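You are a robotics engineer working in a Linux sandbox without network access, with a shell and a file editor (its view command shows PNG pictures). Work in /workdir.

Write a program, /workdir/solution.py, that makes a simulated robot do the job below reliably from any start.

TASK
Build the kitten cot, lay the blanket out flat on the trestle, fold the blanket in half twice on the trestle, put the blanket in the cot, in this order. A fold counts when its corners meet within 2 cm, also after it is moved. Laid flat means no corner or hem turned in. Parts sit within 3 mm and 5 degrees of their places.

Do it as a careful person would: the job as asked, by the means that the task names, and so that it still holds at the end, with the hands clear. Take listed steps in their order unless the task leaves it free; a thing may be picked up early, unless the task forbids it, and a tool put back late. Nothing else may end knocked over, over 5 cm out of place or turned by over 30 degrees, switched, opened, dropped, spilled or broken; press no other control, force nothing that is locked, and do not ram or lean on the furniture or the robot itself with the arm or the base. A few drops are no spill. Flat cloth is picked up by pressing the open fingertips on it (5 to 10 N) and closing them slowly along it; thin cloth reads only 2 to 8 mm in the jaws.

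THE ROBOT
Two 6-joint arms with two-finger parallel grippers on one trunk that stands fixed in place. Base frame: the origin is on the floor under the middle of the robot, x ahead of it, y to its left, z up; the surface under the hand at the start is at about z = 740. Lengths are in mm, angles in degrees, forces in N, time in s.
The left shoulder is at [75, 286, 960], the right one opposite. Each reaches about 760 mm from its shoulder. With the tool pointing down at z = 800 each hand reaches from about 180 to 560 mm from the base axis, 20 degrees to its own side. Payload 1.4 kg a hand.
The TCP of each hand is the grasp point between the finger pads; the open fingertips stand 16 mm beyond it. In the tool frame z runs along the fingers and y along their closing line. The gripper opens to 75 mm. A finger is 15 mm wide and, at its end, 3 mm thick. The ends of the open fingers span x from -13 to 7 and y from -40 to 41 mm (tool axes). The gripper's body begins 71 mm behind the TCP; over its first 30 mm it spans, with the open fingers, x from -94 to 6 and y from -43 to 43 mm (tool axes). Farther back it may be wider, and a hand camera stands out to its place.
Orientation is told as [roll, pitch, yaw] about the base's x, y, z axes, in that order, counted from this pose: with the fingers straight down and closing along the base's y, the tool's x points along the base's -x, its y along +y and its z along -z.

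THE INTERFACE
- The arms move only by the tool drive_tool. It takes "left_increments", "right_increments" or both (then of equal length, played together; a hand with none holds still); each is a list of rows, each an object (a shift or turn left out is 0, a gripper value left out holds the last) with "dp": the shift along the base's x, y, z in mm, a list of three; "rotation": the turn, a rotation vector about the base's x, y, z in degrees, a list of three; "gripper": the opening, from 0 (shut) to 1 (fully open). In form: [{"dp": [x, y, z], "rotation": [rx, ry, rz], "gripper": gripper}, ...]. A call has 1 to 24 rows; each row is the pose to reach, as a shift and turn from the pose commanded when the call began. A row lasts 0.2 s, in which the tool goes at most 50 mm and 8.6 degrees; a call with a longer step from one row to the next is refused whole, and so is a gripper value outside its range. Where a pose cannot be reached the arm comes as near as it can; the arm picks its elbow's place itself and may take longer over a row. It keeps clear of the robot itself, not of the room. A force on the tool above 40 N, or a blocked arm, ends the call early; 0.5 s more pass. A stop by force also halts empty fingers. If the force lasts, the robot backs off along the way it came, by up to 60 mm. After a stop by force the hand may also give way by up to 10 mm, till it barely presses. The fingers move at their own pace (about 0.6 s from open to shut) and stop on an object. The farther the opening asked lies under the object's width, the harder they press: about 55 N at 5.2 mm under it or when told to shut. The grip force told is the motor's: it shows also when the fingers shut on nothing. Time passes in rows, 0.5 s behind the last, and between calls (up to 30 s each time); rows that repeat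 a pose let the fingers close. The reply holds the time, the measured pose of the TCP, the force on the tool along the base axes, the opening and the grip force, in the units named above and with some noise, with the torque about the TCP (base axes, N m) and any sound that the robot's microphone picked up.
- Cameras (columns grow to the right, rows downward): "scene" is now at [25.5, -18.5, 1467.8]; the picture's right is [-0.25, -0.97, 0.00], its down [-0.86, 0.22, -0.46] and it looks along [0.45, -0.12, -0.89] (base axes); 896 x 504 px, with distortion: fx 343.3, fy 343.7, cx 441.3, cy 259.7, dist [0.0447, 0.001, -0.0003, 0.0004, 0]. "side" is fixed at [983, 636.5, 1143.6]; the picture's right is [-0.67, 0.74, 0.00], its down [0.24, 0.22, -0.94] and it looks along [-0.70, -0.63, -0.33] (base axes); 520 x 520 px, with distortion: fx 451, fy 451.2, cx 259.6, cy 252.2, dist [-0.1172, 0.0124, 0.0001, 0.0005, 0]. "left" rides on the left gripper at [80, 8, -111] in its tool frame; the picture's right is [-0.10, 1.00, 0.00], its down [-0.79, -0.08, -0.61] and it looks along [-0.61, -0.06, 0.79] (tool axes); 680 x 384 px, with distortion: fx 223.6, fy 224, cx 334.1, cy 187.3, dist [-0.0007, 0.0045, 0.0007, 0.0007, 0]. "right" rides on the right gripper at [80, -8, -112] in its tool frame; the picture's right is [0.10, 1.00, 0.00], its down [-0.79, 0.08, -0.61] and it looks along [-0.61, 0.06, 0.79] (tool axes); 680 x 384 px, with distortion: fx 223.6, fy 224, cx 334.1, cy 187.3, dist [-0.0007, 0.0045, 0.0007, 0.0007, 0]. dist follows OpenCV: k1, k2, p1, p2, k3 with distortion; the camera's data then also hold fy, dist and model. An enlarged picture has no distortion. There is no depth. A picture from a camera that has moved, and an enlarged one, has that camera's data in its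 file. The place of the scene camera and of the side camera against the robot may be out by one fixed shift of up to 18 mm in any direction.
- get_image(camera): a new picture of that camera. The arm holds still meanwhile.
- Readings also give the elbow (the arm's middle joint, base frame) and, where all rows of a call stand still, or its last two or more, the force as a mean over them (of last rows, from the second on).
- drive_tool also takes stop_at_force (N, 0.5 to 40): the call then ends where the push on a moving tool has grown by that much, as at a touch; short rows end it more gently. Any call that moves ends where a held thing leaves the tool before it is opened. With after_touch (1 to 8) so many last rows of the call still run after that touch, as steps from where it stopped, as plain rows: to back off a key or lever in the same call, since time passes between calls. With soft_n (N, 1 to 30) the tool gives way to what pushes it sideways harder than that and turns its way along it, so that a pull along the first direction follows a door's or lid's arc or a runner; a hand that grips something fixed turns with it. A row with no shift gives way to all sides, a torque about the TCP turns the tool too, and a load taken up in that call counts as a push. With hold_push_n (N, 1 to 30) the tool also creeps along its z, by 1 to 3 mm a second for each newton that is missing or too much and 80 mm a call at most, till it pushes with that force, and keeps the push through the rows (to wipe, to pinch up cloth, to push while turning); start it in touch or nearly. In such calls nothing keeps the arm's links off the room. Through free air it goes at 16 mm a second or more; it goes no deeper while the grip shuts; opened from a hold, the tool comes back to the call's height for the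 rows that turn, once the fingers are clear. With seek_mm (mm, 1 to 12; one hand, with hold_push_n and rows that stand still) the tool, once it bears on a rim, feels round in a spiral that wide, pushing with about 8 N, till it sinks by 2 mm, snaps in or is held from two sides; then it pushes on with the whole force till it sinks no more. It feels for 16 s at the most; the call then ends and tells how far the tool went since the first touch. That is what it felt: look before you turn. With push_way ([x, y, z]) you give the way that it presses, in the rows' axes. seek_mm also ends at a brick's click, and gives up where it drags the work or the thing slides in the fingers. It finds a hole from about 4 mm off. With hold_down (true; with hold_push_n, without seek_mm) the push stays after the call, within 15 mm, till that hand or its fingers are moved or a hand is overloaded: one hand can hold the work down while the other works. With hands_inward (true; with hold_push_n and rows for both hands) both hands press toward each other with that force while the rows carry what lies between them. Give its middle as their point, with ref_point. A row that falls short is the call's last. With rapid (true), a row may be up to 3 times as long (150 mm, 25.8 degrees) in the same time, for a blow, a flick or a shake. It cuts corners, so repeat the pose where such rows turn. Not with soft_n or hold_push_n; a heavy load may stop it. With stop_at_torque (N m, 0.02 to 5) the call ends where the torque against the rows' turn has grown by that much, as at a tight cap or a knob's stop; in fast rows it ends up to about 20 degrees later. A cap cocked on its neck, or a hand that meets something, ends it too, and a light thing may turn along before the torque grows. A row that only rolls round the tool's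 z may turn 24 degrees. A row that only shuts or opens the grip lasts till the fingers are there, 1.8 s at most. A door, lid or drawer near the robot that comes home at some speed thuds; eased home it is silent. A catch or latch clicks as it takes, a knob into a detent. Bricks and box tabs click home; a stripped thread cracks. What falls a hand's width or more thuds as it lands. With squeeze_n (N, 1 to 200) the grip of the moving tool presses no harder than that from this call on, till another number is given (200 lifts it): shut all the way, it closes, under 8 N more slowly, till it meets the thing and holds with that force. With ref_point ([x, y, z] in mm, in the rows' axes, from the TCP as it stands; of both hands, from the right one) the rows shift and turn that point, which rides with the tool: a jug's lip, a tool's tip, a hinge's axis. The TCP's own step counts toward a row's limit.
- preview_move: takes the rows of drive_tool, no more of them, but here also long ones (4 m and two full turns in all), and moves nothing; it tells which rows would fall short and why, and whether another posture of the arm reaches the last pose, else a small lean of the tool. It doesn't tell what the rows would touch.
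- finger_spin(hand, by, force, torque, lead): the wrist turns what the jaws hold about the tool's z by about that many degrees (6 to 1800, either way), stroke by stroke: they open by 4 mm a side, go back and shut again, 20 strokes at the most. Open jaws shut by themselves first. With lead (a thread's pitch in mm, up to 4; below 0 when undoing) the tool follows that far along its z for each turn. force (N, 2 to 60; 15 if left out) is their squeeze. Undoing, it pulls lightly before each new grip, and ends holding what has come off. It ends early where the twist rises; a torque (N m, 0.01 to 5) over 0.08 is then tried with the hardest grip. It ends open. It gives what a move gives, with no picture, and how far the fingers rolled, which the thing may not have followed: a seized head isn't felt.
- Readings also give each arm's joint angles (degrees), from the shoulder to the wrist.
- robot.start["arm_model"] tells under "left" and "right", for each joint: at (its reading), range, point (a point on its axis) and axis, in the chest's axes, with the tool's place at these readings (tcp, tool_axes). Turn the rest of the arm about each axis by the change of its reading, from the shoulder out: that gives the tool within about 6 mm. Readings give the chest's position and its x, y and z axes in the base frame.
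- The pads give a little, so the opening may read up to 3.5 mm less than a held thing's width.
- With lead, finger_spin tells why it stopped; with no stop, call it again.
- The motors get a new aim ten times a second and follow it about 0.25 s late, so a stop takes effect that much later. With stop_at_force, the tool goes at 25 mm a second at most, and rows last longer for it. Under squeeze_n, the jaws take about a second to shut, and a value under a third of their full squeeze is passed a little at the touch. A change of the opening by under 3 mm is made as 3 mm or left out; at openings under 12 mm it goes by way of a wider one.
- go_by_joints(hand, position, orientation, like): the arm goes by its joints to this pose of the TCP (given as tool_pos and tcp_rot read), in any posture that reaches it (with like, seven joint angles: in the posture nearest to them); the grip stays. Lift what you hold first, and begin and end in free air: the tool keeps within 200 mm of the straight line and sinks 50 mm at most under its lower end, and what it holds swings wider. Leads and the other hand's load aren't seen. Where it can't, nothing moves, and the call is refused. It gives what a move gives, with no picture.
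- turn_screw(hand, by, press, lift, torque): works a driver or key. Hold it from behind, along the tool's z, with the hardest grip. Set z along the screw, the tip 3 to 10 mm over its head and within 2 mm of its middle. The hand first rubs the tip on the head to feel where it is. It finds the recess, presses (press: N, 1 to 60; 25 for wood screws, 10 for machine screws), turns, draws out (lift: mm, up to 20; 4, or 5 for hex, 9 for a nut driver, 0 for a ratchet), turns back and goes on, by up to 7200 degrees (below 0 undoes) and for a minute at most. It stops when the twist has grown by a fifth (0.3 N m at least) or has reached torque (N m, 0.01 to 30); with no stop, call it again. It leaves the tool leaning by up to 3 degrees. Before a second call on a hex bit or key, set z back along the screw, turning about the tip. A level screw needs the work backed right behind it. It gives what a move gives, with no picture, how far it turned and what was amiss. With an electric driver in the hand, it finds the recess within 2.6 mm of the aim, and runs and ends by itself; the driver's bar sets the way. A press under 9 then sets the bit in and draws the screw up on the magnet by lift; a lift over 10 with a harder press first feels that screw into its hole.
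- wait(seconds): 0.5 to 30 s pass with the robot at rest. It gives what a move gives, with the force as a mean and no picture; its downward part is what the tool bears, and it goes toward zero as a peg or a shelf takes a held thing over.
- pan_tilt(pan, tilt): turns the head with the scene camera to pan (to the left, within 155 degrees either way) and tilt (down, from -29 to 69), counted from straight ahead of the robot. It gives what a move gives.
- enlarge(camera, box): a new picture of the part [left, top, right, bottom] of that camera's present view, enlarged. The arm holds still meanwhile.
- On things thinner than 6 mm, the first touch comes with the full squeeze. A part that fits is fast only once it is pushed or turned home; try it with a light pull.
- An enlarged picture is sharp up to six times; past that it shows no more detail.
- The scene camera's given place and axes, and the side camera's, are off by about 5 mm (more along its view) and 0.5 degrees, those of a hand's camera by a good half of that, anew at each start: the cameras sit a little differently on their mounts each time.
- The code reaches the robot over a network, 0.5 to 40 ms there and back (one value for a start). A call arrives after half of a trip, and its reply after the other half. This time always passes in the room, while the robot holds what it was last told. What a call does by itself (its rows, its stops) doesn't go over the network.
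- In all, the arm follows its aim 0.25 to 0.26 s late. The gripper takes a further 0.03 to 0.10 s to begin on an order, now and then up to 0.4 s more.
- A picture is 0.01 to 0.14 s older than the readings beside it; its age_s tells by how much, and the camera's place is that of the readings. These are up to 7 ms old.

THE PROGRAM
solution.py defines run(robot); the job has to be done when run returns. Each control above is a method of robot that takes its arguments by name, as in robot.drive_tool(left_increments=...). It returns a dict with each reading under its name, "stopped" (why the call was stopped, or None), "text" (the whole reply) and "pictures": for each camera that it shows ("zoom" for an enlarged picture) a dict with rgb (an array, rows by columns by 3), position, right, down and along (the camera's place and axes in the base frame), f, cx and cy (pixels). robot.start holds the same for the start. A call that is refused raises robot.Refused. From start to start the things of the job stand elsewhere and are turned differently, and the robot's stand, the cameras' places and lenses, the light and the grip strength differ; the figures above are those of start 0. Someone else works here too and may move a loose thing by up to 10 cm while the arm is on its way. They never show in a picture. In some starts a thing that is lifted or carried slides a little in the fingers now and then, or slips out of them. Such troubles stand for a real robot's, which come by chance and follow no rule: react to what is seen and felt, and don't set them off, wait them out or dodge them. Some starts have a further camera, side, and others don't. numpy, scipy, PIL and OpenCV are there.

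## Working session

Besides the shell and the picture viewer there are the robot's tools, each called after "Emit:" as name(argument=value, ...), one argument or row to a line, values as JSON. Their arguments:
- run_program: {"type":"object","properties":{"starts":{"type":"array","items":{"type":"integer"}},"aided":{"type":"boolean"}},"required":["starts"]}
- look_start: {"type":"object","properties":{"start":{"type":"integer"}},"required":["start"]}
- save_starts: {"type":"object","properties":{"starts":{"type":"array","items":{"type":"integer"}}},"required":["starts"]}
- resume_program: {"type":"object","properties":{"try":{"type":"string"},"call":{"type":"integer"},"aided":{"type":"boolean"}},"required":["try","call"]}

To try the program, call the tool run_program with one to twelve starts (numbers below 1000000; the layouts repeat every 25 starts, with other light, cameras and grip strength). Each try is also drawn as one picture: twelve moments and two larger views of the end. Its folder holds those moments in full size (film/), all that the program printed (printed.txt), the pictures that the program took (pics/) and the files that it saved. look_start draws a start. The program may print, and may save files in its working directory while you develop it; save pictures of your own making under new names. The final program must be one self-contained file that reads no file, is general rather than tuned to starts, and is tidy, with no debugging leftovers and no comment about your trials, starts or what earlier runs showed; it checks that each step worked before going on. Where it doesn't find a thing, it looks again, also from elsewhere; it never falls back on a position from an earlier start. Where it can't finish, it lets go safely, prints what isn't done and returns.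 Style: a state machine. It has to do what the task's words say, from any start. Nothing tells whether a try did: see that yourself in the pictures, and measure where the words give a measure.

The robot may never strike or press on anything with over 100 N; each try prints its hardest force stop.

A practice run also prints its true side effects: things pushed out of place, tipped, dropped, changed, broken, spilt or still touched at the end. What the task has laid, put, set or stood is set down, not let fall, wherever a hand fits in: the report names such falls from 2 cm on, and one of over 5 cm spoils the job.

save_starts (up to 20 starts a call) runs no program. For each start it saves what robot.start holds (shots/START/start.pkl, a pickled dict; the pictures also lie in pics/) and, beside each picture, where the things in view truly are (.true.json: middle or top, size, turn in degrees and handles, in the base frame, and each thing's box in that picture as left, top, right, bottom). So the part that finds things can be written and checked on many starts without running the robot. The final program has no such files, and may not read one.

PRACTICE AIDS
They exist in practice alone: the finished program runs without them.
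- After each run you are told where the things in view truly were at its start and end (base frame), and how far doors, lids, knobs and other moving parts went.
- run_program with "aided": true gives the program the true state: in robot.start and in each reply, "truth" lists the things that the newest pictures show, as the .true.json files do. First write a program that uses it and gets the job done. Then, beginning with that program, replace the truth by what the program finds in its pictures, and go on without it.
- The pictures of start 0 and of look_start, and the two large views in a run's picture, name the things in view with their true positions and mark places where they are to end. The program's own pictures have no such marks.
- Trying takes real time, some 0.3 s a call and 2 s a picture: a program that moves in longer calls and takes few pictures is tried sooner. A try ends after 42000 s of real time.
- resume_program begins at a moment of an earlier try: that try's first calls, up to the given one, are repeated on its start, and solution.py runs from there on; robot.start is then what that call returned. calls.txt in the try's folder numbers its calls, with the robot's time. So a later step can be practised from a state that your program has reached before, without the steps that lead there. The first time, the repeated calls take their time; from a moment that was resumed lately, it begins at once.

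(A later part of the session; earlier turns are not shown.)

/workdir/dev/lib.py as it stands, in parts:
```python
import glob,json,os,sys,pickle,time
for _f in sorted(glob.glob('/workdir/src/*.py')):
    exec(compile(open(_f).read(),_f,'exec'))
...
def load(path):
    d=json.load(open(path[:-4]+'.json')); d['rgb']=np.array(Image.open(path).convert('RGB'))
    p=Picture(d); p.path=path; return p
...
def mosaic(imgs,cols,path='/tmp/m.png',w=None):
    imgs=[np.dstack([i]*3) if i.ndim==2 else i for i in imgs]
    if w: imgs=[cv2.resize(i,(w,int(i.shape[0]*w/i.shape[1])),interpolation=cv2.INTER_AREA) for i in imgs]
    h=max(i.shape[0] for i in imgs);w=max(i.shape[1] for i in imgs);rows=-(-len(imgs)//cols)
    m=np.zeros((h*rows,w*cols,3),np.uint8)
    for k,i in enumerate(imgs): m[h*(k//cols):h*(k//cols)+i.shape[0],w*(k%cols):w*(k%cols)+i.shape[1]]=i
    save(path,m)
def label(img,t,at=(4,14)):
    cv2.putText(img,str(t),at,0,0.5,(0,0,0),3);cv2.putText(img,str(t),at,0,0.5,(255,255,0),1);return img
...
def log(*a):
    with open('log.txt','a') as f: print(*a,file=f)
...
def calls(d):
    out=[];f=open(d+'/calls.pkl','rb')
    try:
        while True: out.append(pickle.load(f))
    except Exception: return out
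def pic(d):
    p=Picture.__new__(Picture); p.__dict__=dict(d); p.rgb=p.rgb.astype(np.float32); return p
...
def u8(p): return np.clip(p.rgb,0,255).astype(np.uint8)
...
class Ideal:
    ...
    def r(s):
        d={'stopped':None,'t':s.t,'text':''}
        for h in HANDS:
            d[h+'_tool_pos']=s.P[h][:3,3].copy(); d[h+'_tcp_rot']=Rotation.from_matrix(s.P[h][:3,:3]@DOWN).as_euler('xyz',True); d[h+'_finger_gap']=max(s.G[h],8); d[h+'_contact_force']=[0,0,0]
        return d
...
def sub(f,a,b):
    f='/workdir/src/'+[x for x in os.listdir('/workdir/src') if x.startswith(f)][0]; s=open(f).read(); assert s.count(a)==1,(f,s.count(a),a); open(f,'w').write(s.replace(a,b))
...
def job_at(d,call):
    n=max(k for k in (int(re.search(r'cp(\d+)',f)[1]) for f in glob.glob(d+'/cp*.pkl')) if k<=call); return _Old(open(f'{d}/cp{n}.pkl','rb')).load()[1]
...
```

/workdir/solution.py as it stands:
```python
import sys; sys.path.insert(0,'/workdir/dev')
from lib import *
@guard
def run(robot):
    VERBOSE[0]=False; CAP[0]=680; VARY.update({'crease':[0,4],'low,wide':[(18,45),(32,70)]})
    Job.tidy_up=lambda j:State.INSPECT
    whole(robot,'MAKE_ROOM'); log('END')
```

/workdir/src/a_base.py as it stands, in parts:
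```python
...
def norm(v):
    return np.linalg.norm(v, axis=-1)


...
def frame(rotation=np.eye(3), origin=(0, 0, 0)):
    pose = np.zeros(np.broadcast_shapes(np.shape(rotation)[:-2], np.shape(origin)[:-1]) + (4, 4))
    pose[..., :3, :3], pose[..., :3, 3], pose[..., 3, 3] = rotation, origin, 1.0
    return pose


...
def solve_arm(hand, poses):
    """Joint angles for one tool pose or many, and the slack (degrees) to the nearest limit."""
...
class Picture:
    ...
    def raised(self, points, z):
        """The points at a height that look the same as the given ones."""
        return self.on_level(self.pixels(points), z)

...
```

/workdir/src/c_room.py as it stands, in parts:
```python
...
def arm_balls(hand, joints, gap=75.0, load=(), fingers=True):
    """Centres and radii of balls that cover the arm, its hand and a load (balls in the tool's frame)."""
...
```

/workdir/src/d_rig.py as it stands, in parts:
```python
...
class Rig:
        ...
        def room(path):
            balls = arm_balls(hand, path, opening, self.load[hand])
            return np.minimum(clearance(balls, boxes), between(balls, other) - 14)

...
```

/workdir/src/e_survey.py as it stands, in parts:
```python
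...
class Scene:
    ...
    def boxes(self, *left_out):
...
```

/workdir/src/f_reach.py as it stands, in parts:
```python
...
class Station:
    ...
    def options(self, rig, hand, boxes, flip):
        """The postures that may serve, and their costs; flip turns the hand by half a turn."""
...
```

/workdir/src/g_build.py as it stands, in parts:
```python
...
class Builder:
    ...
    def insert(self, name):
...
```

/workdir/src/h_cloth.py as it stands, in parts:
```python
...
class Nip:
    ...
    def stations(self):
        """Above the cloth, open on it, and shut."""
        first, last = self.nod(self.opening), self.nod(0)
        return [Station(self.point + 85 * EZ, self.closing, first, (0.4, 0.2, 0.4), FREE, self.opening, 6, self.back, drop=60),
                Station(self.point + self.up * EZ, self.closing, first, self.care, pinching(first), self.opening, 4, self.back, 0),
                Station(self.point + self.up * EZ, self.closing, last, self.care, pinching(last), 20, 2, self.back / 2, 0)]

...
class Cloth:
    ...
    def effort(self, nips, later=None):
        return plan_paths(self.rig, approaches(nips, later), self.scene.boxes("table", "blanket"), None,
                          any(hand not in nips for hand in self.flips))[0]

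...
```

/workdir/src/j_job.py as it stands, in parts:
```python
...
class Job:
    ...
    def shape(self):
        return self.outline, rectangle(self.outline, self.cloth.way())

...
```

```bash
cd /workdir; sed -n 1,140p src/e_survey.py; grep -n "def \|^class " src/e_survey.py | sed -n 14,80p
```

```text
# ---------------------------------------------------------------- finding the things

HAND_MARKS = np.array([(0, 38, 0), (0, -38, 0), (86, 0, -120)], float)
STANDING = ((0.01, 0.01, 5), (20, 20, 0.05))
RESTS = [np.array(q, float) for q in ((135, 35, 55, 80, 0, 0), (-15, 5, 80, 75, 0, 0), (100, -12, 95, 80, 0, 0))]


def rest_pose(hand, which=0):
    return tool_pose(hand, RESTS[which] * (SIDE[hand], 1, 1, 1, 1, 1))


def colour_masks(picture):
    red, blue = tints(picture.rgb)
    light = cv2.GaussianBlur(picture.rgb[..., 1], (0, 0), 0.8)
    green = (red < -0.11) & (blue > -0.42) & (blue < -0.04)
    level = np.median(light[green]) if green.any() else 100.0
    return {"green": green, "lawn": (red < 0) & (blue < -0.45),
            "wood": (red > 0.13) & (red < 0.5) & (blue < -0.3),
            "cloth": (red > 0.17) & (blue > -0.14) & (red + blue > 0.17),
            "white": (np.abs(red - 0.02) < 0.11) & (blue > -0.26) & (light > min(1.05 * level, 150))}


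def largest(mask, share=1.0):
    """The largest patch of a mask, with those that have a given share of its size."""
    labels = ndimage.label(mask)[0]
    sizes = np.bincount(labels.ravel(), mask.ravel())
    return (sizes >= max(share * sizes.max(), 1))[labels]


def opened(mask, size):
    return cv2.morphologyEx(mask.view(np.uint8), cv2.MORPH_OPEN, np.ones((size, size), np.uint8)).view(bool)


class Outline:
    """The blanket's silhouette, laid onto the trestle: points 2 mm apart, counter-clockwise."""

    def __init__(self, picture, on_table, needed=True, level=TABLE_Z + 4):
        self.picture, self.points = picture, np.zeros((0, 3))
        mask = opened(colour_masks(picture)["cloth"], 3).view(np.uint8)
        mask = cv2.morphologyEx(mask, cv2.MORPH_CLOSE, np.ones((3, 3), np.uint8))
        rims = [picture.on_level(rim[:, 0], level) for rim in
                cv2.findContours(mask, cv2.RETR_EXTERNAL, cv2.CHAIN_APPROX_NONE)[0] if len(rim) > 60]
        rims = [rim for rim in rims if on_table(rim).mean() > 0.5 and abs(enclosed(rim)) > 8000]
        if rims:
            rim = max(rims, key=lambda rim: abs(enclosed(rim)))
            rim = ndimage.gaussian_filter1d(rim if enclosed(rim) > 0 else rim[::-1], 1.5, axis=0, mode="wrap")
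            rim = np.r_[rim, rim[:1]]
            run = np.r_[0, np.cumsum(norm(np.diff(rim, axis=0)))]
            self.points = np.stack([np.interp(np.arange(0, run[-1] - 1, 2.0), run, c) for c in rim.T], 1)
            self.area = enclosed(self.points)
            self.outward = np.cross(unit(np.roll(self.points, -3, 0) - np.roll(self.points, 3, 0)), EZ)
        elif needed:
            raise Unseen("the blanket is not in sight")

    def tips(self):
        """The points where the outline sticks out, the most corner-like first."""
        points, tips = self.points, []
        bend = turning(points, 12)
        for index in np.flatnonzero((bend == ndimage.maximum_filter1d(bend, 21, mode="wrap")) & (bend > 35)):
            near = (index + np.arange(-4, 5)) % len(points)
            tips.append(Tip(points, near[np.argmax(turning(points, 4)[near])]))
        return sorted(tips, key=lambda tip: -tip.score)

    def follow(self, old, part, guess):
        """The slide, near a guess, that lays a part of an older outline onto this one where it borders on the trestle."""
        bare = sample(colour_masks(self.picture)["green"].astype(np.float32), self.picture.pixels(self.points + 6 * self.outward)) > 0.5
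        for reach in (60, 40, 25, 15, 8, 4, 3, 3):
            points, outward = apply(guess, old.points[part]), old.outward[part] @ guess[:3, :3].T
            offsets, middle = self.points - points[:, None], points.mean(0)
            faces = bare & (np.abs(np.cross(offsets, outward[:, None])[..., 2]) < 1.3) & (outward @ self.outward.T > 0.85)
            misses = np.where(faces, (offsets * outward[:, None]).sum(-1), 1e6)
            misses = misses[np.arange(len(points)), np.abs(misses).argmin(1)]
            slopes = np.c_[outward[:, :2], np.radians(np.cross(points - middle, outward)[:, 2])]
            weighted = slopes.T / (1 + (misses / reach) ** 2) ** 2
            x, y, angle = np.linalg.solve(weighted @ slopes + np.eye(3), weighted @ misses)
            guess = shift(middle + (x, y, 0)) @ frame(turn(EZ, angle)) @ shift(-middle) @ guess
        trace("follow", apply(guess, old.points[part].mean(0)) - old.points[part].mean(0), heading(guess[:3, 0]), np.linalg.eigvalsh(weighted @ slopes))
        if np.linalg.eigvalsh(weighted @ slopes)[0] < 4:
            raise Unseen("too little of the blanket's hem is in sight")
        return guess

    def hem(self, corner, goal):
        """For what share of 30 cm a hem can be followed from a corner toward a point, on the trestle or on other layers."""
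        along, runs = unit(at_height(goal - corner, 0)), np.arange(30, 330, 5)
        red = np.log(cv2.GaussianBlur(self.picture.rgb[..., 0], (0, 0), 1.2) + 5)
        strip = sample(red, self.picture.pixels(corner + runs[:, None, None] * along + np.arange(-122, 123)[:, None] * np.cross(EZ, along)))
        steps = ndimage.maximum_filter1d(np.clip(np.abs(strip[:, 4:] - strip[:, :-4]) / 0.03 - 1, 0, 1), 7, 1)
        slants, bows = block(np.arange(-80, 81, 2), np.arange(-80, 81, 8), [0]).T[:2, :, None]
        return steps[np.arange(len(runs)), (120 + runs / 330 * (slants + bows * (1 - runs / 330))).astype(int)].mean(1).max()


class Tip:
    """A point of an outline, with the two edges that meet there and how much it looks like a true corner."""

    def __init__(self, points, index):
        self.index, self.point = index, points[index]
        arms = [points[(index + way * np.arange(2, 16)) % len(points)] for way in (1, -1)]
        self.edges = unit([arm[-4:].mean(0) - arm[:4].mean(0) for arm in arms])
        self.inward = heading(self.edges.sum(0))
        self.angle = np.degrees(np.arccos(self.edges[0] @ self.edges[1]))
        self.bow = max(np.abs(np.cross(edge, arm - arm.mean(0))[:, 2]).max() for edge, arm in zip(self.edges, arms))
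        self.score = np.exp(-((self.angle - 88) / 22) ** 2 - (self.bow / 1.5) ** 2)


def turning(points, span):
    """By how many degrees a closed line turns left over a span of points on either side."""
    before, after = points - np.roll(points, span, 0), np.roll(points, -span, 0) - points
    return np.degrees(np.arctan2(np.cross(before, after)[:, 2], (before * after).sum(1)))


def enclosed(points):
    return np.cross(points, np.roll(points, -1, 0))[:, 2].sum() / 2


class Scene:
    """Where the things of the job are, as far as they have been seen."""

    def __init__(self, rig):
        self.rig = rig
        self.table = self.table_size = self.cot = self.leaflet = self.rack = self.heap = None
        self.boards, self.seated, self.sightings = {}, [], {hand: [] for hand in HANDS}

    def boxes(self, *left_out):
        items = [(pose, np.concatenate(BOARDS[name])) for name, pose in self.boards.items() if name not in left_out]
        if self.cot is not None and "cot" not in left_out:
            items += [(self.cot, part) for part in COT_BOXES]
        if self.heap is not None and "blanket" not in left_out:
            items.append(self.heap)
        if self.rack is not None and "rack" not in left_out:
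            items.append((self.rack, RACK))
        if self.leaflet is not None and "leaflet" not in left_out:
            items.append((self.leaflet @ frame(turn(EX, -26.6)), block((-210, 210), (0, 110), (0, 297))))
        return BODY + Boxes(items + ([] if "table" in left_out else TABLE_TOP.items))

    def room(self, points, **moved):
        """How far points on the trestle are from the things that stand on it, some of which may be thought of as moved."""
        things = ((moved.get(name, getattr(self, name)), part) for name, part in (("cot", COT_RIM), ("rack", RACK), ("leaflet", LEAFLET[0])))
        return Boxes((pose, np.r_[part - 500 * EZ, part + 500 * EZ]) for pose, part in things if pose is not None).distance(points)
117:class Scene:
120:    def __init__(self, rig):
125:    def boxes(self, *left_out):
137:    def room(self, points, **moved):
142:    def rest(self, hands=HANDS, which=0):
145:    def step_aside(self, hands, points):
162:    def make_way(self, hand, poses):
170:    def close_up(self, subjects, points, camera="scene"):
183:    def view_from(self, hand, name, pose):
195:    def see_board(self, name, guess, loose, lookout=None):
209:    def balance_colours(self):
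217:    def find_table(self, view):
228:    def face_table(self):
241:    def places(self, step, inset):
245:    def evidence(self, colour, against, hidden=()):
256:    def behind_leaflet(self):
259:    def expect_cot(self, pose):
263:    def find_cot(self):
285:    def level_camera(self):
292:    def find_leaflet(self):
301:    def find_rack(self, names):
322:    def seek_rack(self, names):
331:    def find_empty_rack(self):
347:    def see_hand(self, hand, reach):
360:    def showing_postures(self, hand, count):
389:    def check_hand(self, hand, reach=14):
399:        def misses(values):
410:    def calibrate(self):
424:    def find_blanket(self):
439:    def expect_blanket(self, points):
444:    def on_table(self, points, inset=0.0):
447:    def survey(self):
```

```bash
cd /workdir; cp -r src bak/src_o; cat > dev/make.py <<'E'
"""concatenates src into one file, without trace lines and with the dev dicts inlined"""
import glob,re,sys,ast
s=''.join(open(f).read() for f in sorted(glob.glob('/workdir/src/*.py')))
D={}
for n in 'PQ':
    m=re.search(rf'^{n} = (dict\(.*\))\n',s,re.M)
    if m: D[n]=eval(m[1]); s=s.replace(m[0],'')
s=re.sub(r'\b([PQ])\["(\w+)"\]',lambda m:repr(D[m[1]][m[2]]),s)
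s=re.sub(r'^ +trace\(.*\n','',s,flags=re.M)
s=re.sub(r'\n{4,}','\n\n\n',s)
ast.parse(s); assert 'trace' not in s
open(sys.argv[1] if sys.argv[1:] else '/workdir/solution.py','w').write(s); print(s.count('\n'),'lines')
E
python3 dev/make.py /tmp/sol.py; python3 -m pyflakes /tmp/sol.py 2>&1 | head; sed -n 140,170p src/e_survey.py; sed -n 424,460p src/e_survey.py; cat dev/off_job.py; cat dev/sum.py
```

```text
2583 lines
python3.13: No module named pyflakes
        return Boxes((pose, np.r_[part - 500 * EZ, part + 500 * EZ]) for pose, part in things if pose is not None).distance(points)

    def rest(self, hands=HANDS, which=0):
        self.rig.travel({hand: rest_pose(hand, which) for hand in hands}, self.boxes())

    def step_aside(self, hands, points):
        """Moves arms as little as it takes for the head camera to see the points."""
        rig, goals = self.rig, {}
        for hand in hands:
            if sight(rig.view.eye, points, rig.balls(hand)).min() > 12:
                continue
            now = rig.posture(hand)
            joints = np.array([(SIDE[hand] * swing, *bends, 0, np.clip(now[5] + SIDE[hand] * swing - now[0], -100, 100))
                               for swing in range(-40, 146, 5)
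                               for bends in ((-12, 110, 70), (10, 95, 65), (35, 60, 70), (60, 30, 60))], float)
            balls = arm_balls(hand, joints)
            costs = (np.abs(joints - now).max(1) + 6 * np.maximum(15 - sight(rig.view.eye, points, balls).min(1), 0)
                     + 1e3 * (np.minimum(clearance(balls, self.boxes()), between(balls, rig.balls(OTHER[hand]))) < 35))
            goals[hand] = tool_pose(hand, joints[np.argmin(costs)])
        if goals:
            rig.travel(goals, self.boxes())

    def make_way(self, hand, poses):
        """Takes the other arm out of the way of a hand that is to go to these poses."""
        rig = self.rig
        balls = arm_balls(hand, solve_arm(hand, np.asarray(poses))[0], load=rig.load[hand])
        for which in (2, 0):
            if between(balls, rig.balls(OTHER[hand])).min() < 80:
                self.rest([OTHER[hand]], which)

    def close_up(self, subjects, points, camera="scene"):
    def find_blanket(self):
        """The blanket's outline, from a close-up of where it was or else from a search of the trestle."""
        rig = self.rig
        for search in (self.heap is None, True):
            if search:
                around = Outline(rig.look(), self.on_table).points
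            else:
                around = apply(self.heap[0], self.heap[1] * (1, 1, 0))
            picture = rig.close_up(around, 14)
            outline = Outline(picture, self.on_table, search)
            if len(outline.points) and picture.shows(picture.pixels(outline.points), 3).all():
                break
        self.expect_blanket(outline.points)
        return outline

    def expect_blanket(self, points):
        centre, size, angle = cv2.minAreaRect(np.asarray(points)[:, :2].astype(np.float32))
        self.heap = (frame(turn(EZ, angle), at_height(centre, TABLE_Z)),
                     block(*[(-s / 2, s / 2) for s in size], (0, 75)))

    def on_table(self, points, inset=0.0):
        return (np.abs(apply(inverse(self.table), points)[..., :2]) < self.table_size / 2 - inset).all(-1)

    def survey(self):
        self.balance_colours()
        self.rest()
        self.face_table()
        self.find_cot()
        self.level_camera()
        self.find_table(self.rig.view)
        self.find_leaflet()
        self.find_blanket()
        self.seek_rack(list(BOARDS))
        self.rest(which=2)
        self.calibrate()
import sys; sys.path.insert(0,'/workdir/dev')
from lib import *
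import lib
from lib import _Old
Outline.follow=lambda s,o,p,g:g
_t=lib.trace; lib.trace=lambda *a,**k:None
_pp=lib.plan_paths
def pp(rig,st,*a):
    r=_pp(rig,st,*a); print('  plan',len(min(st.values(),key=len)),round(r[0],1),*[(h[0],r[2][h],tip(p[-1]).astype(int).tolist(),p[-1][:3,2].round(1).tolist(),[int(wrap(heading(q[:3,1])+180*r[2][h]-x.closing)) for q,x in zip(p,st[h])],solve_arm(h,p)[0][:,5].astype(int).tolist()) for h,p in r[1].items()]); return r
lib.plan_paths=pp
for s in sys.argv[3:]:
  d=f'runs/{sys.argv[1]}_start{s}'; T=open(d+'/log.txt').read()
  for name in sys.argv[2].split(','):
    call=re.search(r'STATE '+name+r'.*',T); call=re.findall(r'checkpoint (\d+)',T[:call.start()])[-1]
    g,j,st=_Old(open(f'{d}/cp{call}.pkl','rb')).load(); print(s,st.name,call)
    r=Ideal(); r.P=dict(g.sent); g.robot=r; c=j.cloth; o=j.outline=Outline(j.outline.picture,j.scene.on_table); c.look=lambda *a:o; g.close_up=lambda *a:o.picture; t=time.time()
    try:
        if name=='DRAW_COT_NEAR':
            if os.environ.get('B'): j.scene.seated=list(BOARDS)
            j.scene.find_cot=lambda:0; j.builder.steer_cot=lambda goal,t:j.scene.expect_cot(goal); j.draw_cot_near(); tr=Transfer(*j.shape())
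            print('  cot',j.scene.cot[:2,3],heading(j.scene.cot[:3,1]),tr.strain(j.scene.cot),tr.length,tr.holds,[norm(n.slide) for n in tr.nips.values()]); j.tuck_in()
        else: getattr(j,name.lower())()
    except Trouble as e: print(e,[(t.name,t.lineno) for t in traceback.extract_tb(e.__traceback__)[1:]])
import sys,glob,re
short={'FETCH_BOARD':'f','PASS_BOARD':'p','INSERT_BOARD':'i','CHECK_BOARD':'c','MAKE_ROOM':'R','SPREAD':'S','FOLD_ONCE':'1','FOLD_TWICE':'2','TUCK_IN':'T','WITHDRAW':'W','INSPECT':'','DRAW_COT_NEAR':'D','CHECK_BED':'B','TIDY_UP':'U'}
for d in sorted(glob.glob(f'/workdir/runs/{sys.argv[1]}_start*'),key=lambda d:int(d.split('start')[1])):
    L=open(d+'/log.txt').read().split('\n'); seq=''; more=[]; t=0
    for l in L:
        m=re.search(r't=([\d.]+) r=\d+\] STATE (\w+)',l)
        if m: t=int(float(m[1])); seq+=short.get(m[2],'('+m[2].lower()+')')+(f'@{t} ' if m[2] in('MAKE_ROOM','FOLD_ONCE') else '')
        if l.startswith(('TROUBLE','EXC')): seq+='!'; more.append(re.sub(r"[()' ]",'',l[l.find('[('):]).replace('run,','').join([l[8:l.find('[(')][:75]+' ',''])[:190])
        if l.startswith('FOLD'): more.append(l.replace(', ',','))
    print(d.split('start')[1],re.sub('(S!){4,}','S!*',seq),t); more=[m for i,m in enumerate(more) if m not in more[max(i-1,0):i] and 'halt' not in m]
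    if len(sys.argv)>2: more=[m for m in more if re.search(sys.argv[2],m)]
    for m in more: print(' ',m)
```

```bash
cd /workdir; cat > /tmp/t.py <<'E'
import sys; sys.path.insert(0,'/workdir/dev')
from lib import *
import lib
for s in (1,2,10,15,16):
    d=f'/workdir/runs/083_start{s}'; L=open(d+'/log.txt').read().split('\n')
    i=next(k for k,l in enumerate(L) if 'CHECK_BED' in l); n=next(int(L[k-1].split()[1]) for k in range(i,len(L)) if 'STATE SPREAD' in L[k])
    j=job_at(d,n); sc=j.scene; c=j.cloth; o=j.outline; rim=o.points[:,:2].astype(np.float32)
    pts=np.array([p for p in np.random.default_rng(0).uniform(o.points.min(0),o.points.max(0),(300,3)) if cv2.pointPolygonTest(rim,p[:2],True)>22])
    pts=pts[np.argsort(-np.minimum(sc.room(pts),45),kind='stable')]
    ic=o.picture.raised(pts,TABLE_Z+31); r=sc.room(ic); ic=ic[r<-55]
    print(s,n,sc.cot[:3,3],len(pts),len(ic),r.min())
    print([ (p[:2].astype(int).tolist(),round(c.effort({'right':Nip(p,c.way(),28,28,care=(.1,.7,4),level=p[2]-2)}),1)) for p in ic[:6]])
    p=ic[0]; n=Nip(p,c.way(),28,28,care=(.1,.7,4),level=p[2]-2)
    print([[len(st.options(j.rig,'right',sc.boxes('table','blanket'),f)[0]) for st in n.stations()] for f in (0,1)])
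E
python3 /tmp/t.py
```

```text
1 191 [ 423.4 -481.   740.1] 122 119 -147.9851160247087
[([359, -385], inf), ([397, -387], inf), ([474, -391], inf), ([365, -388], inf), ([348, -388], inf), ([345, -388], inf)]
[[343, 0, 111], [211, 0, 40]]
2 185 [ 474.6 -535.9  740.2] 64 59 -130.48931398724562
[([482, -628], inf), ([479, -628], inf), ([487, -628], inf), ([490, -627], inf), ([482, -627], inf), ([468, -627], inf)]
[[112, 0, 11], [64, 0, 8]]
10 190 [ 373.5 -502.1  740. ] 122 116 -146.6550544247276
[([427, -590], inf), ([432, -581], inf), ([446, -577], inf), ([401, -577], inf), ([395, -576], inf), ([381, -574], inf)]
[[206, 0, 79], [118, 0, 49]]
15 276 [ 479.5 -508.7  740.2] 59 56 -146.4123519321359
[([433, -415], inf), ([412, -418], inf), ([396, -421], inf), ([425, -423], inf), ([399, -425], inf), ([411, -427], inf)]
[[272, 0, 91], [154, 0, 36]]
16 233 [ 441.4 -468.8  740. ] 83 81 -137.14053355070223
[([479, -536], inf), ([476, -531], inf), ([403, -531], inf), ([479, -530], inf), ([442, -374], inf), ([439, -375], inf)]
[[185, 0, 77], [127, 0, 53]]
```

```bash
cd /workdir; cat dev/pics.py; python3 dev/sum.py 083 'FOLD(2|COT)' | cut -c1-130; ls runs/083_start1/*.jpg | sed 's/.*\///' | tr '\n' ' '; python3 - <<'E'
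import sys; sys.path.insert(0,'/workdir/dev')
from lib import *
c=calls('/workdir/runs/083_start1')
print([o for x in c for o in x[3].get('truth',[]) if o['name']=='blanket'][-1])
E
```

```text
# usage: pics.py run starts kinds cols width [first last]
import sys; sys.path.insert(0,'/workdir/dev')
from lib import *
run,starts,kinds,cols,w=sys.argv[1:6]; fs=[]
for s in starts.split(','):
    f=sorted(x for k in kinds.split(',') for x in glob.glob(f'/workdir/runs/{run}_start{s}/d*_{k}.jpg'))
    fs+=f[slice(*[int(x) if x!='-' else None for x in sys.argv[6:8]])] if len(sys.argv)>6 else f
w=int(w); ims=[]
for f in fs:
    i=np.array(Image.open(f)); k=min(w/i.shape[1],w*.5625/i.shape[0]); ims.append(label(cv2.resize(i,None,fx=k,fy=k,interpolation=cv2.INTER_AREA),f.split('start')[1][:-4]))
mosaic(ims,int(cols))
1 R@4 SS1@185 2DTBUR@329 S!* 548
  FOLD2 [209 269 206 253] [7,0,9] [9,8,15] [-11,-11,22] max 27
  FOLDCOT [209 227 225 250] [-4,4,47] [-2,14,63] [-19,2,72] max 21
2 R@5 SS1@149 2DTBUR@324 S!* 573
  FOLD2 [199 270 208 256] [5,-3,8] [7,-2,16] [-12,-17,24] max 24
  FOLDCOT [194 264 201 266] [8,-4,38] [3,1,44] [-13,-4,53] max 21
5 R@5 S1@149 2!S!SS1@445 2!S!! 743
7 R@4 SS1@164 2DT!R@299 S!S!S! 776
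  FOLD2 [199 278 214 249] [0,-3,9] [9,1,11] [-9,-16,29] max 24
9 R@5 SS1@235 2!S!SS1@644 2DTBUR@814 ! 850
  FOLD2 [212 258 212 250] [1,-3,13] [13,-1,27] [-8,-1,25] max 21
  FOLDCOT [171 245 222 249] [-15,7,36] [-1,10,45] [-24,16,47] max 28
10 R@4 S1@195 2DTBUR@341 S!* 593
  FOLD2 [191 276 210 254] [5,7,9] [6,8,14] [-11,-7,30] max 22
  FOLDCOT [204 244 194 251] [-2,9,47] [7,13,53] [-16,13,68] max 23
11 R@4 SS1@198 2DT!R@329 SSSS1@685 2DT!R@808 ! 837
  FOLD2 [206 269 204 253] [6,-6,11] [10,0,17] [-10,-2,25] max 20
  FOLD2 [194 283 211 247] [6,11,6] [-1,8,18] [-196,-90,35] max 226
12 R@4 SSSSS1@416 2DT!R@549 S! 750
  FOLD2 [198 273 213 250] [8,-10,8] [8,-4,16] [-13,-15,22] max 23
13 R@5 S!SS1@186 2DT!R@326 SS1@540 2!S! 720
  FOLD2 [213 262 206 264] [9,-2,6] [0,-2,19] [-5,-3,32] max 14
14 R@4 SSS1@355 2DT!R@482 S!! 792
  FOLD2 [197 273 209 257] [13,-7,8] [-2,1,19] [1,-18,26] max 19
15 R@4 S!SSSS1@366 2DTBUR@512 S!*! 681
  FOLD2 [200 270 204 251] [0,0,9] [-6,-1,22] [-25,-17,26] max 29
  FOLDCOT [236 261 199 257] [2,-12,49] [-7,10,71] [-28,7,78] max 36
16 R@5 SSS1@284 2DTBR@427 S!*! 686
  FOLD2 [210 269 211 256] [3,1,11] [5,3,19] [-15,-6,23] max 21
  FOLDCOT [186 246 241 205] [225,112,31] [229,115,35] [207,132,50] max 255
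d001_blanket.jpg d002_pinched.jpg d003_blanket.jpg d004_pinched.jpg d005_blanket.jpg d006_pinched.jpg d007_blanket.jpg d008_blanket.jpg d009_pinched.jpg d010_blanket.jpg d011_blanket.jpg d012_pinched.jpg d013_blanket.jpg d014_blanket.jpg d015_stage.jpg d016_blanket.jpg d017_zoom.jpg d018_pinched.jpg d019_blanket.jpg d020_blanket.jpg d021_stage.jpg d022_blanket.jpg d023_zoom.jpg d024_blanket.jpg d025_pinched.jpg d026_taken.jpg d027_over.jpg d028_laid.jpg d029_blanket.jpg d030_zoom.jpg d031_blanket.jpg d032_blanket.jpg d033_blanket.jpg d034_blanket.jpg d035_blanket.jpg d036_blanket.jpg d037_blanket.jpg d038_blanket.jpg d039_blanket.jpg d040_blanket.jpg d041_blanket.jpg d042_blanket.jpg d043_blanket.jpg d044_blanket.jpg d045_blanket.jpg d046_blanket.jpg d047_blanket.jpg d048_blanket.jpg d049_blanket.jpg d050_blanket.jpg d051_blanket.jpg d052_blanket.jpg d053_blanket.jpg d054_blanket.jpg d055_blanket.jpg d056_blanket.jpg d057_blanket.jpg d058_blanket.jpg d059_blanket.jpg d060_blanket.jpg d061_blanket.jpg d062_blanket.jpg d063_blanket.jpg d064_blanket.jpg d065_blanket.jpg d066_blanket.jpg d067_blanket.jpg d068_blanket.jpg d069_blanket.jpg d070_blanket.jpg d071_blanket.jpg {'name': 'blanket', 'centre': [415.0, -480.0, 784.0], 'corners': [[315.0, -594.0, 785.0], [511.0, -600.0, 800.0], [512.0, -364.0, 779.0], [330.0, -358.0, 775.0]], 'top_z': 822.0, 'own_corners': [[511.0, -600.0, 800.0], [501.0, -583.0, 809.0], [496.0, -601.0, 775.0], [501.0, -598.0, 783.0]], 'lies_open': 0.23}
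```

```bash
cd /workdir; cat > /tmp/t.py <<'E'
import sys; sys.path.insert(0,'/workdir/dev')
from lib import *
ims=[]
for s in (1,2,10,15):
  for f in sorted(glob.glob(f'runs/083_start{s}/z*.pkl')):
    tag,ps,R,C=pickle.load(open(f,'rb'))
    if tag in('2','COT'):
        p=pic(ps[1]); ims.append(label(cv2.resize(u8(p),(330,330),interpolation=cv2.INTER_AREA),f'{s} {tag}'))
ims+= [cv2.resize(np.array(Image.open(f))[:,-360:],(330,330)) for s in (1,2,10,15) for f in sorted(glob.glob(f'runs/083_start{s}/d*_pinched.jpg'))[-1:]]
mosaic(ims,4)
E
python3 /tmp/t.py
```

```text
(no output)
```

View /tmp/m.png

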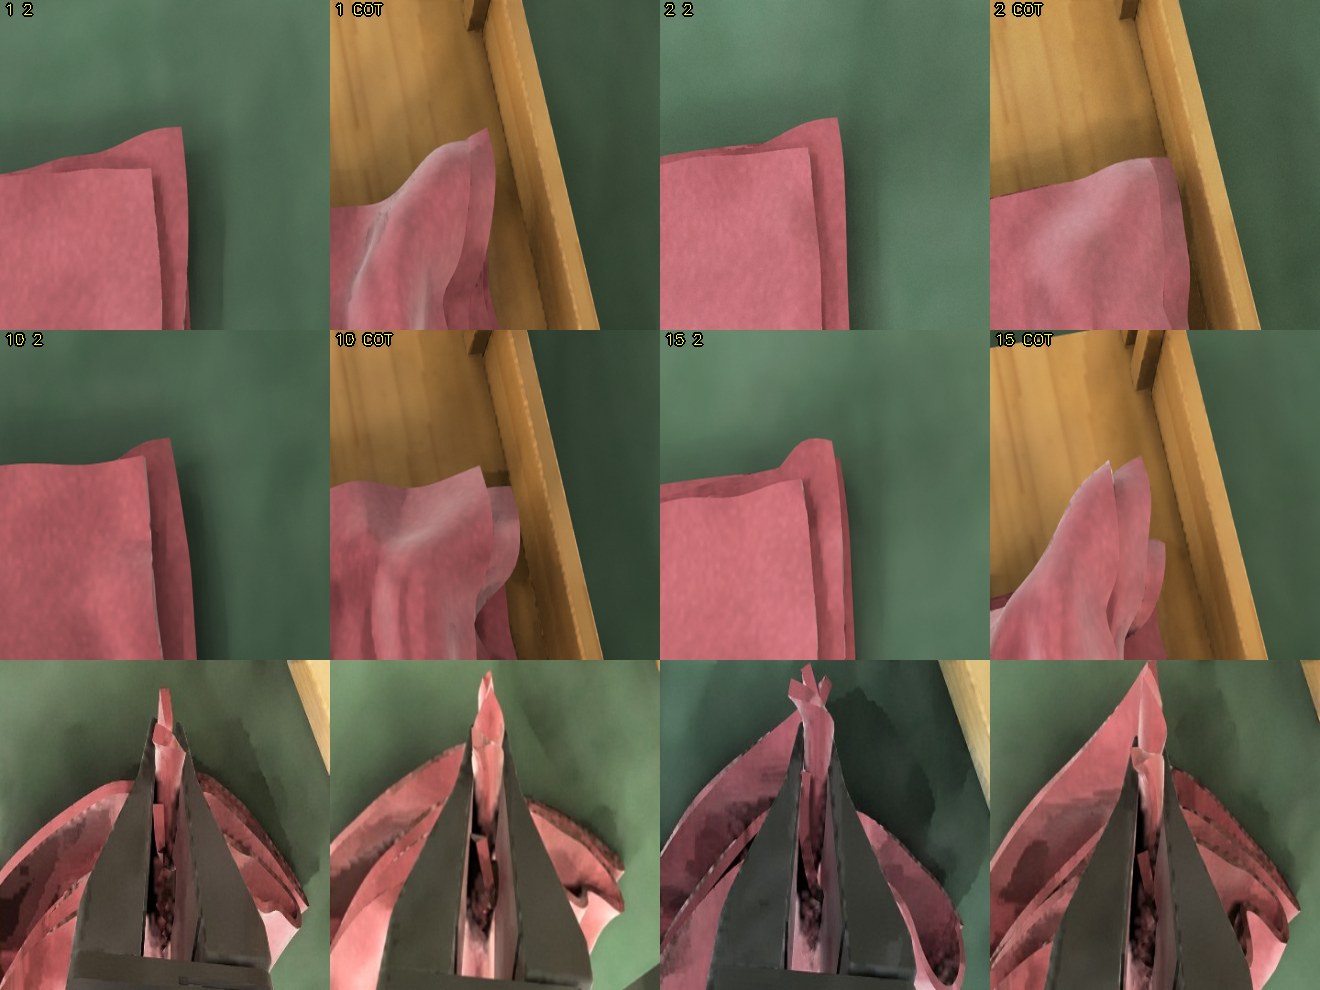

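```bash
cd /workdir; python3 dev/sum.py 083 '^[a-z]' | cut -c1-170 | grep -v "^ *FOLD"; for s in 9 13; do grep -B7 "too little" runs/083_start$s/log.txt | grep -v Could | cut -c1-200 | head -7; done
```

```text
1 R@4 SS1@185 2DTBUR@329 S!* 548
  the fingers got no hold of the blanket  [spread,160,spread,368,take_by_the_tail,307,take_anywhere,297]
2 R@5 SS1@149 2DTBUR@324 S!* 573
  the fingers got no hold of the blanket  [spread,160,spread,368,take_by_the_tail,307,take_anywhere,297]
5 R@5 S1@149 2!S!SS1@445 2!S!! 743
  a pose was out of reach  [fold_twice,169,fold_twice,206,fold,191,lower,210,move,159,play,119,_send,144]
  a pose was out of reach  [spread,160,spread,368,lay_out,353,stretch,182,carry,167,move,159,play,119,_send,144]
  a pose was out of reach  [fold_twice,169,fold_twice,206,fold,191,lower,210,move,159,play,119,_send,144]
  a pose was out of reach  [spread,160,spread,368,lay_out,360,trade,345,let_go,227,move,159,play,119,_send,144]
7 R@4 SS1@164 2DT!R@299 S!S!S! 776
  the fingers got no good hold of the blanket  [tuck_in,186,tuck_in,211,take,133]
  no corner of the blanket is within reach  [spread,160,spread,368,lay_out,360,trade,342]
  no long edge of the blanket was found  [spread,160,spread,368,lay_out,361]
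9 R@5 SS1@235 2!S!SS1@644 2DTBUR@814 ! 850
  too little of the blanket's hem is in sight  [fold_twice,169,fold_twice,206,fold,190,aim,115]
  no corner of the blanket is within reach  [spread,160,spread,368,lay_out,360,trade,342]
10 R@4 S1@195 2DTBUR@341 S!* 593
  the fingers got no hold of the blanket  [spread,160,spread,368,take_by_the_tail,307,take_anywhere,297]
11 R@4 SS1@198 2DT!R@329 SSSS1@685 2DT!R@808 ! 837
  the fingers got no good hold of the blanket  [tuck_in,186,tuck_in,211,take,133]
  the fingers got no good hold of the blanket  [tuck_in,186,tuck_in,211,take,133]
12 R@4 SSSSS1@416 2DT!R@549 S! 750
  the fingers got no good hold of the blanket  [tuck_in,186,tuck_in,211,take,133]
13 R@5 S!SS1@186 2DT!R@326 SS1@540 2!S! 720
  a pose was out of reach  [spread,160,spread,368,lay_out,360,trade,345,let_go,227,move,159,play,119,_send,144]
  the fingers got no good hold of the blanket  [tuck_in,186,tuck_in,211,take,133]
  too little of the blanket's hem is in sight  [fold_twice,169,fold_twice,206,fold,190,aim,115]
14 R@4 SSS1@355 2DT!R@482 S!! 792
  the fingers got no good hold of the blanket  [tuck_in,186,tuck_in,211,take,133]
  no long edge of the blanket was found  [spread,160,spread,368,lay_out,361]
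15 R@4 S!SSSS1@366 2DTBUR@512 S!*! 681
  the fingers got no hold of the blanket  [spread,160,spread,368,lay_out,360,trade,346,grab,264]
  the fingers got no hold of the blanket  [spread,160,spread,368,take_by_the_tail,307,take_anywhere,297]
16 R@5 SSS1@284 2DTBR@427 S!*! 686
  the fingers got no hold of the blanket  [spread,160,spread,368,take_by_the_tail,307,take_anywhere,297]
[135 t=287.8 r=1462] follow [ 0.  21.6  0. ] 0.93 [ 49.5  88.1 165.3] 
[135 t=287.8 r=1462] flap left 30.33 tip [8, -26, 17] hem [25, 26, 28] 
[135 t=287.8 r=1462] follow [-0.  21.6  0. ] 0.90 [ 52.8  87.9 177.6] 
[135 t=287.8 r=1462] flap right 28.76 tip [9, 22, 19] hem [None, None, None] 
[137 t=293.4 r=1499] blanket 0.06 TRUE [[458, 271, 981], [478, 279, 1001], [499, -47, 755], [504, -42, 747]] 0.34 d024_blanket.jpg
[137 t=293.4 r=1499] follow [ -4.7 234.9   0. ] 1.85 [  3.8  23.6 100.7] 
[137 t=293.4 r=1499] follow [ -4.8 235.4   0. ] 2.10 [  3.9  26.7 106.8] 
[293 t=599.1 r=2859] follow [ 1.  22.8  0. ] 0.40 [ 54.6  89.9 171.2] 
[293 t=599.1 r=2859] flap left 30.37 tip [8, -26, 23] hem [21, 27, 28] 
[293 t=599.1 r=2859] follow [ 1.  22.8  0. ] 0.39 [ 57.2  90.  176.9] 
[293 t=599.1 r=2859] flap right 29.18 tip [8, 26, 26] hem [None, None, None] 
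[297 t=604.6 r=2899] blanket 0.11 TRUE [[529, -66, 743], [509, -73, 750], [526, 255, 996], [513, 258, 979]] 0.35 d050_blanket.jpg
[297 t=604.6 r=2899] follow [  7.9 244.9   0. ] -0.00 [0. 0. 0.] 
[297 t=604.6 r=2899] follow [  7.9 244.9   0. ] -0.00 [0. 0. 0.] 
```

```bash
cd /workdir; python3 - <<'E'
import sys; sys.path.insert(0,'/workdir/dev')
from lib import *
ims=[]
for s in (9,13,1,2,10,15,16,14,12,7,5):
    L=open(f'runs/083_start{s}/log.txt').read().split('\n')
    k=[i for i,l in enumerate(L) if 'STATE FOLD_TWICE' in l][-1 if s==13 else 0]
    f=[l.split()[-1] for l in L[k:] if '] blanket' in l][1]; ev=[l[l.rfind('['):] for l in L[k:] if '] follow' in l][2:4]; print(s,ev,[l[l.find('{'):l.find('}')] for l in L[k:] if '] fold {' in l][0])
    i=np.array(Image.open(f'runs/083_start{s}/'+f)); ims.append(label(cv2.resize(i,(420,i.shape[0]*420//i.shape[1]),interpolation=cv2.INTER_AREA),s))
mosaic(ims[:9],3)
E
grep -h "#" runs/083_start5/log.txt | cut -c1-260
```

```text
9 ['[  3.8  23.6 100.7] ', '[  3.9  26.7 106.8] '] {'left': 1, 'right': -1
13 ['[0. 0. 0.] ', '[0. 0. 0.] '] {'left': 1, 'right': -1
1 ['[ 19.5  61.5 145. ] ', '[ 19.6  61.2 145.4] '] {'left': 1, 'right': -1
2 ['[ 33.2  69.2 219.6] ', '[ 35.2  69.9 232.2] '] {'left': 1, 'right': -1
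10 ['[ 66.1  94.5 236.1] ', '[ 66.7  96.  243. ] '] {'left': 1, 'right': -1
15 ['[ 25.2  61.7 187.1] ', '[ 23.9  60.8 174.5] '] {'left': 1, 'right': -1
16 ['[ 76.9 104.3 279.8] ', '[ 76.9 104.3 279.8] '] {'left': 1, 'right': -1
14 ['[ 70.3  87.7 263.1] ', '[ 80.4  87.8 299.5] '] {'left': 1, 'right': -1
12 ['[ 35.9  71.6 218.4] ', '[ 42.   71.3 246.7] '] {'left': 1, 'right': -1
7 ['[ 72.   86.8 219. ] ', '[ 72.   86.8 219. ] '] {'left': 1, 'right': -1
5 ['[ 47.4  65.6 231.9] ', '[ 51.6  65.5 254.5] '] {'left': 1, 'right': -1
   # 106 drive_tool 216.2 ['right hand out of reach, approached as far as the arm can: row 10 (row 10: the arm would meet the other arm; short by 4.0 mm and 0.0 degrees)']
   # 136 drive_tool 294.0 ['right hand out of reach, approached as far as the arm can: row 7 (row 7: the arm would meet the other arm; short by 22.0 mm and 2.0 degrees)']
   # 138 drive_tool 296.3 ['right hand out of reach, approached as far as the arm can: row 2 (row 2: the arm would meet the other arm; short by 12.0 mm and 3.0 degrees)']
   # 139 go_by_joints 297.0 ['stopped (left hand): the arm was blocked (hand on the other arm); the commanded pose is now the measured one']
   # 141 drive_tool 299.4 ['the right forearm leant on something, up to 8 N']
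   # 241 drive_tool 512.7 ['right hand out of reach, approached as far as the arm can: row 1 (row 1: the arm would meet the other arm; short by 5.0 mm and 0.0 degrees)']
   # 331 drive_tool 734.4 ["left hand out of reach, approached as far as the arm can: row 1 (row 1: the arm can't take that pose from this posture; short by 0.0 mm and 4.0 degrees)"]
```

View /tmp/m.png

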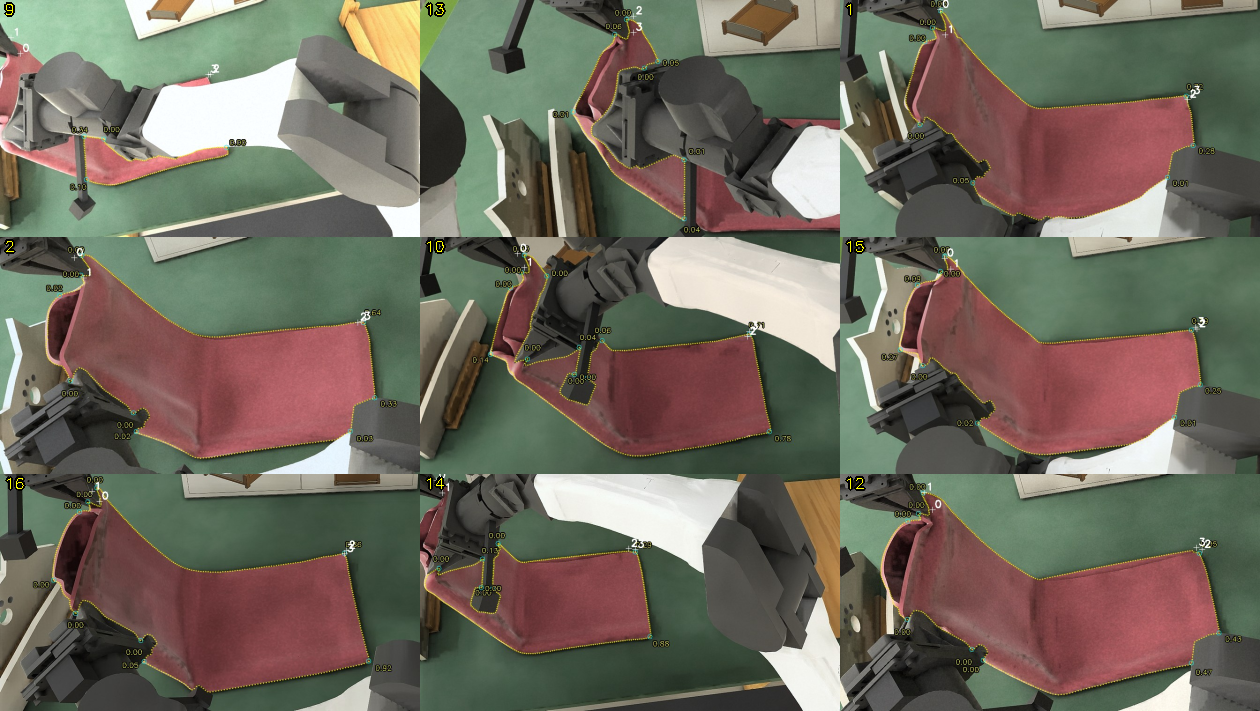

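```bash
cd /workdir; cat > /tmp/t.py <<'E'
import sys; sys.path.insert(0,'/workdir/dev')
from lib import *
def told(r,h): return frame(Rotation.from_euler("xyz", r[h + "_tcp_rot"], True).as_matrix() @ DOWN, r[h + "_tool_pos"])
C={c[0]:c for c in calls('runs/083_start5')}
for n in (104,105,106,134,135,136,138,239,240,241):
    r=C[n][3]
    if 'left_tool_pos' not in r: continue
    q={h:solve_arm(h,told(r,h))[0] for h in HANDS}; b={h:arm_balls(h,q[h],50) for h in HANDS}
    D=norm(b['left'][0][:,None]-b['right'][0])-b['left'][1][:,None]-b['right'][1]
    print(n,len(C[n][2].get('right_increments',[])),round(D.min()),[int(x) for x in np.unravel_index(D.argmin(),D.shape)],*[(q[h].astype(int).tolist(),tip(told(r,h)).astype(int).tolist()) for h in HANDS])
E
python3 /tmp/t.py; python3 dev/off_job.py 083 FOLD_TWICE 5 | cut -c1-250; grep -n "^\[1[0-4][0-9] " runs/083_start5/log.txt | cut -c1-170 | sed -n 6,24p
```

```text
104 7 33 [24, 33] ([0, 28, 70, 69, -34, -1], [456, 195, 979]) ([53, 39, 57, 49, 15, -64], [318, 197, 983])
105 14 48 [18, 12] ([-15, 54, 58, 61, -39, 32], [470, 43, 867]) ([44, 30, 87, 48, 3, -68], [339, 46, 874])
106 13 15 [18, 11] ([-25, 64, 54, 52, -24, 78], [481, -31, 783]) ([36, 29, 111, 25, 2, -71], [350, -24, 786])
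134 6 40 [25, 10] ([-33, 23, 74, 57, 14, -58], [485, 117, 996]) ([54, 54, 73, 51, -21, 94], [419, 22, 784])
136 18 11 [26, 11] ([-33, 19, 71, 58, 18, -60], [491, 131, 1054]) ([48, 34, 82, 52, -27, 91], [453, -38, 906])
138 24 9 [26, 11] ([-33, 18, 71, 58, 17, -60], [489, 128, 1055]) ([48, 33, 83, 52, -26, 91], [452, -42, 908])
239 15 37 [18, 14] ([-16, 49, 59, 65, -23, 31], [475, 82, 872]) ([45, 24, 106, 13, 13, -65], [335, 99, 875])
240 11 20 [18, 11] ([-27, 63, 55, 58, -9, 86], [472, -2, 767]) ([37, 31, 121, 0, 13, -79], [341, 19, 771])
241 2 20 [18, 11] ([-27, 63, 55, 58, -9, 86], [472, -2, 767]) ([37, 31, 122, 0, 13, -79], [341, 19, 770])
5 FOLD_TWICE 92
  plan 7 27.3 ('l', 1, [490, -41, 762], [0.1, -0.1, -1.0], [0, 0, 10, -15, 15, 15, 0], [-33, -33, -28, -11, 17, 57, 77]) ('r', 1, [334, -29, 762], [0.3, 0.6, -0.7], [0, 0, 0, 45, 15, -30, -15], [-20, -16, -15, -51, -82, -86, -88])
  plan 7 inf
  plan 7 27.3 ('l', 1, [490, -41, 762], [0.1, -0.1, -1.0], [0, 0, 10, -15, 15, 15, 0], [-33, -33, -28, -11, 17, 57, 77]) ('r', 1, [334, -29, 762], [0.3, 0.6, -0.7], [0, 0, 0, 45, 15, -30, -15], [-20, -16, -15, -51, -82, -86, -88])
  plan 1 0.6 ('l', 1, [497, 207, 764], [-0.0, -0.3, -1.0], [0], [-35]) ('r', 1, [335, 208, 763], [0.4, 0.4, -0.8], [0], [-16])
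  plan 4 10.1 ('l', 1, [498, 255, 986], [0.4, -0.2, -0.9], [-15, 0, 0, 0], [-7, 3, 3, 4]) ('r', 1, [336, 255, 986], [0.9, 0.5, 0.1], [45, 45, 45, 30], [-1, -4, 2, 17])
  plan 5 14.4 ('l', 1, [487, -37, 763], [-0.0, -0.4, -0.9], [0, 0, 0, 15, 15], [7, 16, 32, 63, 84]) ('r', 1, [328, -25, 762], [0.3, 0.3, -0.9], [45, 30, 0, -15, 0], [-4, -48, -70, -86, -84])
  plan 3 1.1 ('l', 1, [494, -45, 872], [-0.0, -0.7, -0.7], [0, 0, 0], [80, 80, 80]) ('r', 1, [321, -32, 873], [0.3, 0.3, -0.9], [0, 0, 0], [-84, -84, -84])
70:[103 t=207.3 r=940] blanket 0.32 TRUE [[480, 258, 985], [495, 266, 998], [504, -58, 755], [489, -54, 743]] 0.33 d017_blanket.jpg
71:[103 t=207.3 r=941] follow [ -0.3 235.3   0. ] 6.90 [ 47.4  65.6 231.9] 
72:[103 t=207.3 r=941] follow [ -0.9 235.2   0. ] 6.80 [ 51.6  65.5 254.5] 
74:[106 t=216.2 r=1006] stand left False (np.float64(0.0), np.float64(0.0)) 
75:[107 t=217.0 r=1013] stand right True (np.float64(1.2124355652981755), np.float64(0.3773695594847641)) 
78:[110 t=229.7 r=1112] STATE INSPECT 
79:[112 t=234.1 r=1116] blanket 0.28 TRUE [[493, -50, 765], [493, -91, 743], [502, -59, 751], [486, -55, 743]] 0.27 d018_blanket.jpg
81:[112 t=234.1 r=1116] STATE SPREAD 
82:[115 t=242.2 r=1136] pressed [(array([-0.5, -2. ,  5. ]), array([ 0.1, -0.1, -1. ]))] 
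83:[118 t=245.9 r=1174] pinched [('l', 6.6, array([ 8,  9, 38]))] CORNER [[119, 170, -17]] d019_pinched.jpg
84:[125 t=260.3 r=1292] blanket 0.37 TRUE [[539, 150, 915], [572, 168, 872], [546, 153, 911], [571, 223, 886]] 0.10 d020_blanket.jpg
85:[129 t=277.2 r=1403] blanket 0.24 TRUE [[580, 50, 791], [578, 34, 749], [607, 48, 797], [549, 58, 760]] 0.13 d021_blanket.jpg
86:[132 t=288.0 r=1457] pressed [(array([0.7, 2.2, 2.7]), array([ 0.3, -0.2, -0.9]))] 
87:[135 t=291.9 r=1485] pinched [('r', 5.9, array([ -7, -12,  41]))] CORNER [[111, -78, -22]] d022_pinched.jpg
89:[136 t=294.0 r=1498] stand left False (np.float64(0.0), np.float64(0.0)) 
90:[137 t=294.7 r=1502] stand right True (np.float64(1.1045361017187372), np.float64(0.2874380935037461)) 
94:[139 t=297.0 r=1516] stand left True (np.float64(1.63095064303011), np.float64(0.3790309984025345)) 
95:[140 t=297.7 r=1520] stand right True (np.float64(0.4472135954999579), np.float64(0.0)) 
98:[142 t=300.9 r=1537] STATE INSPECT 
```

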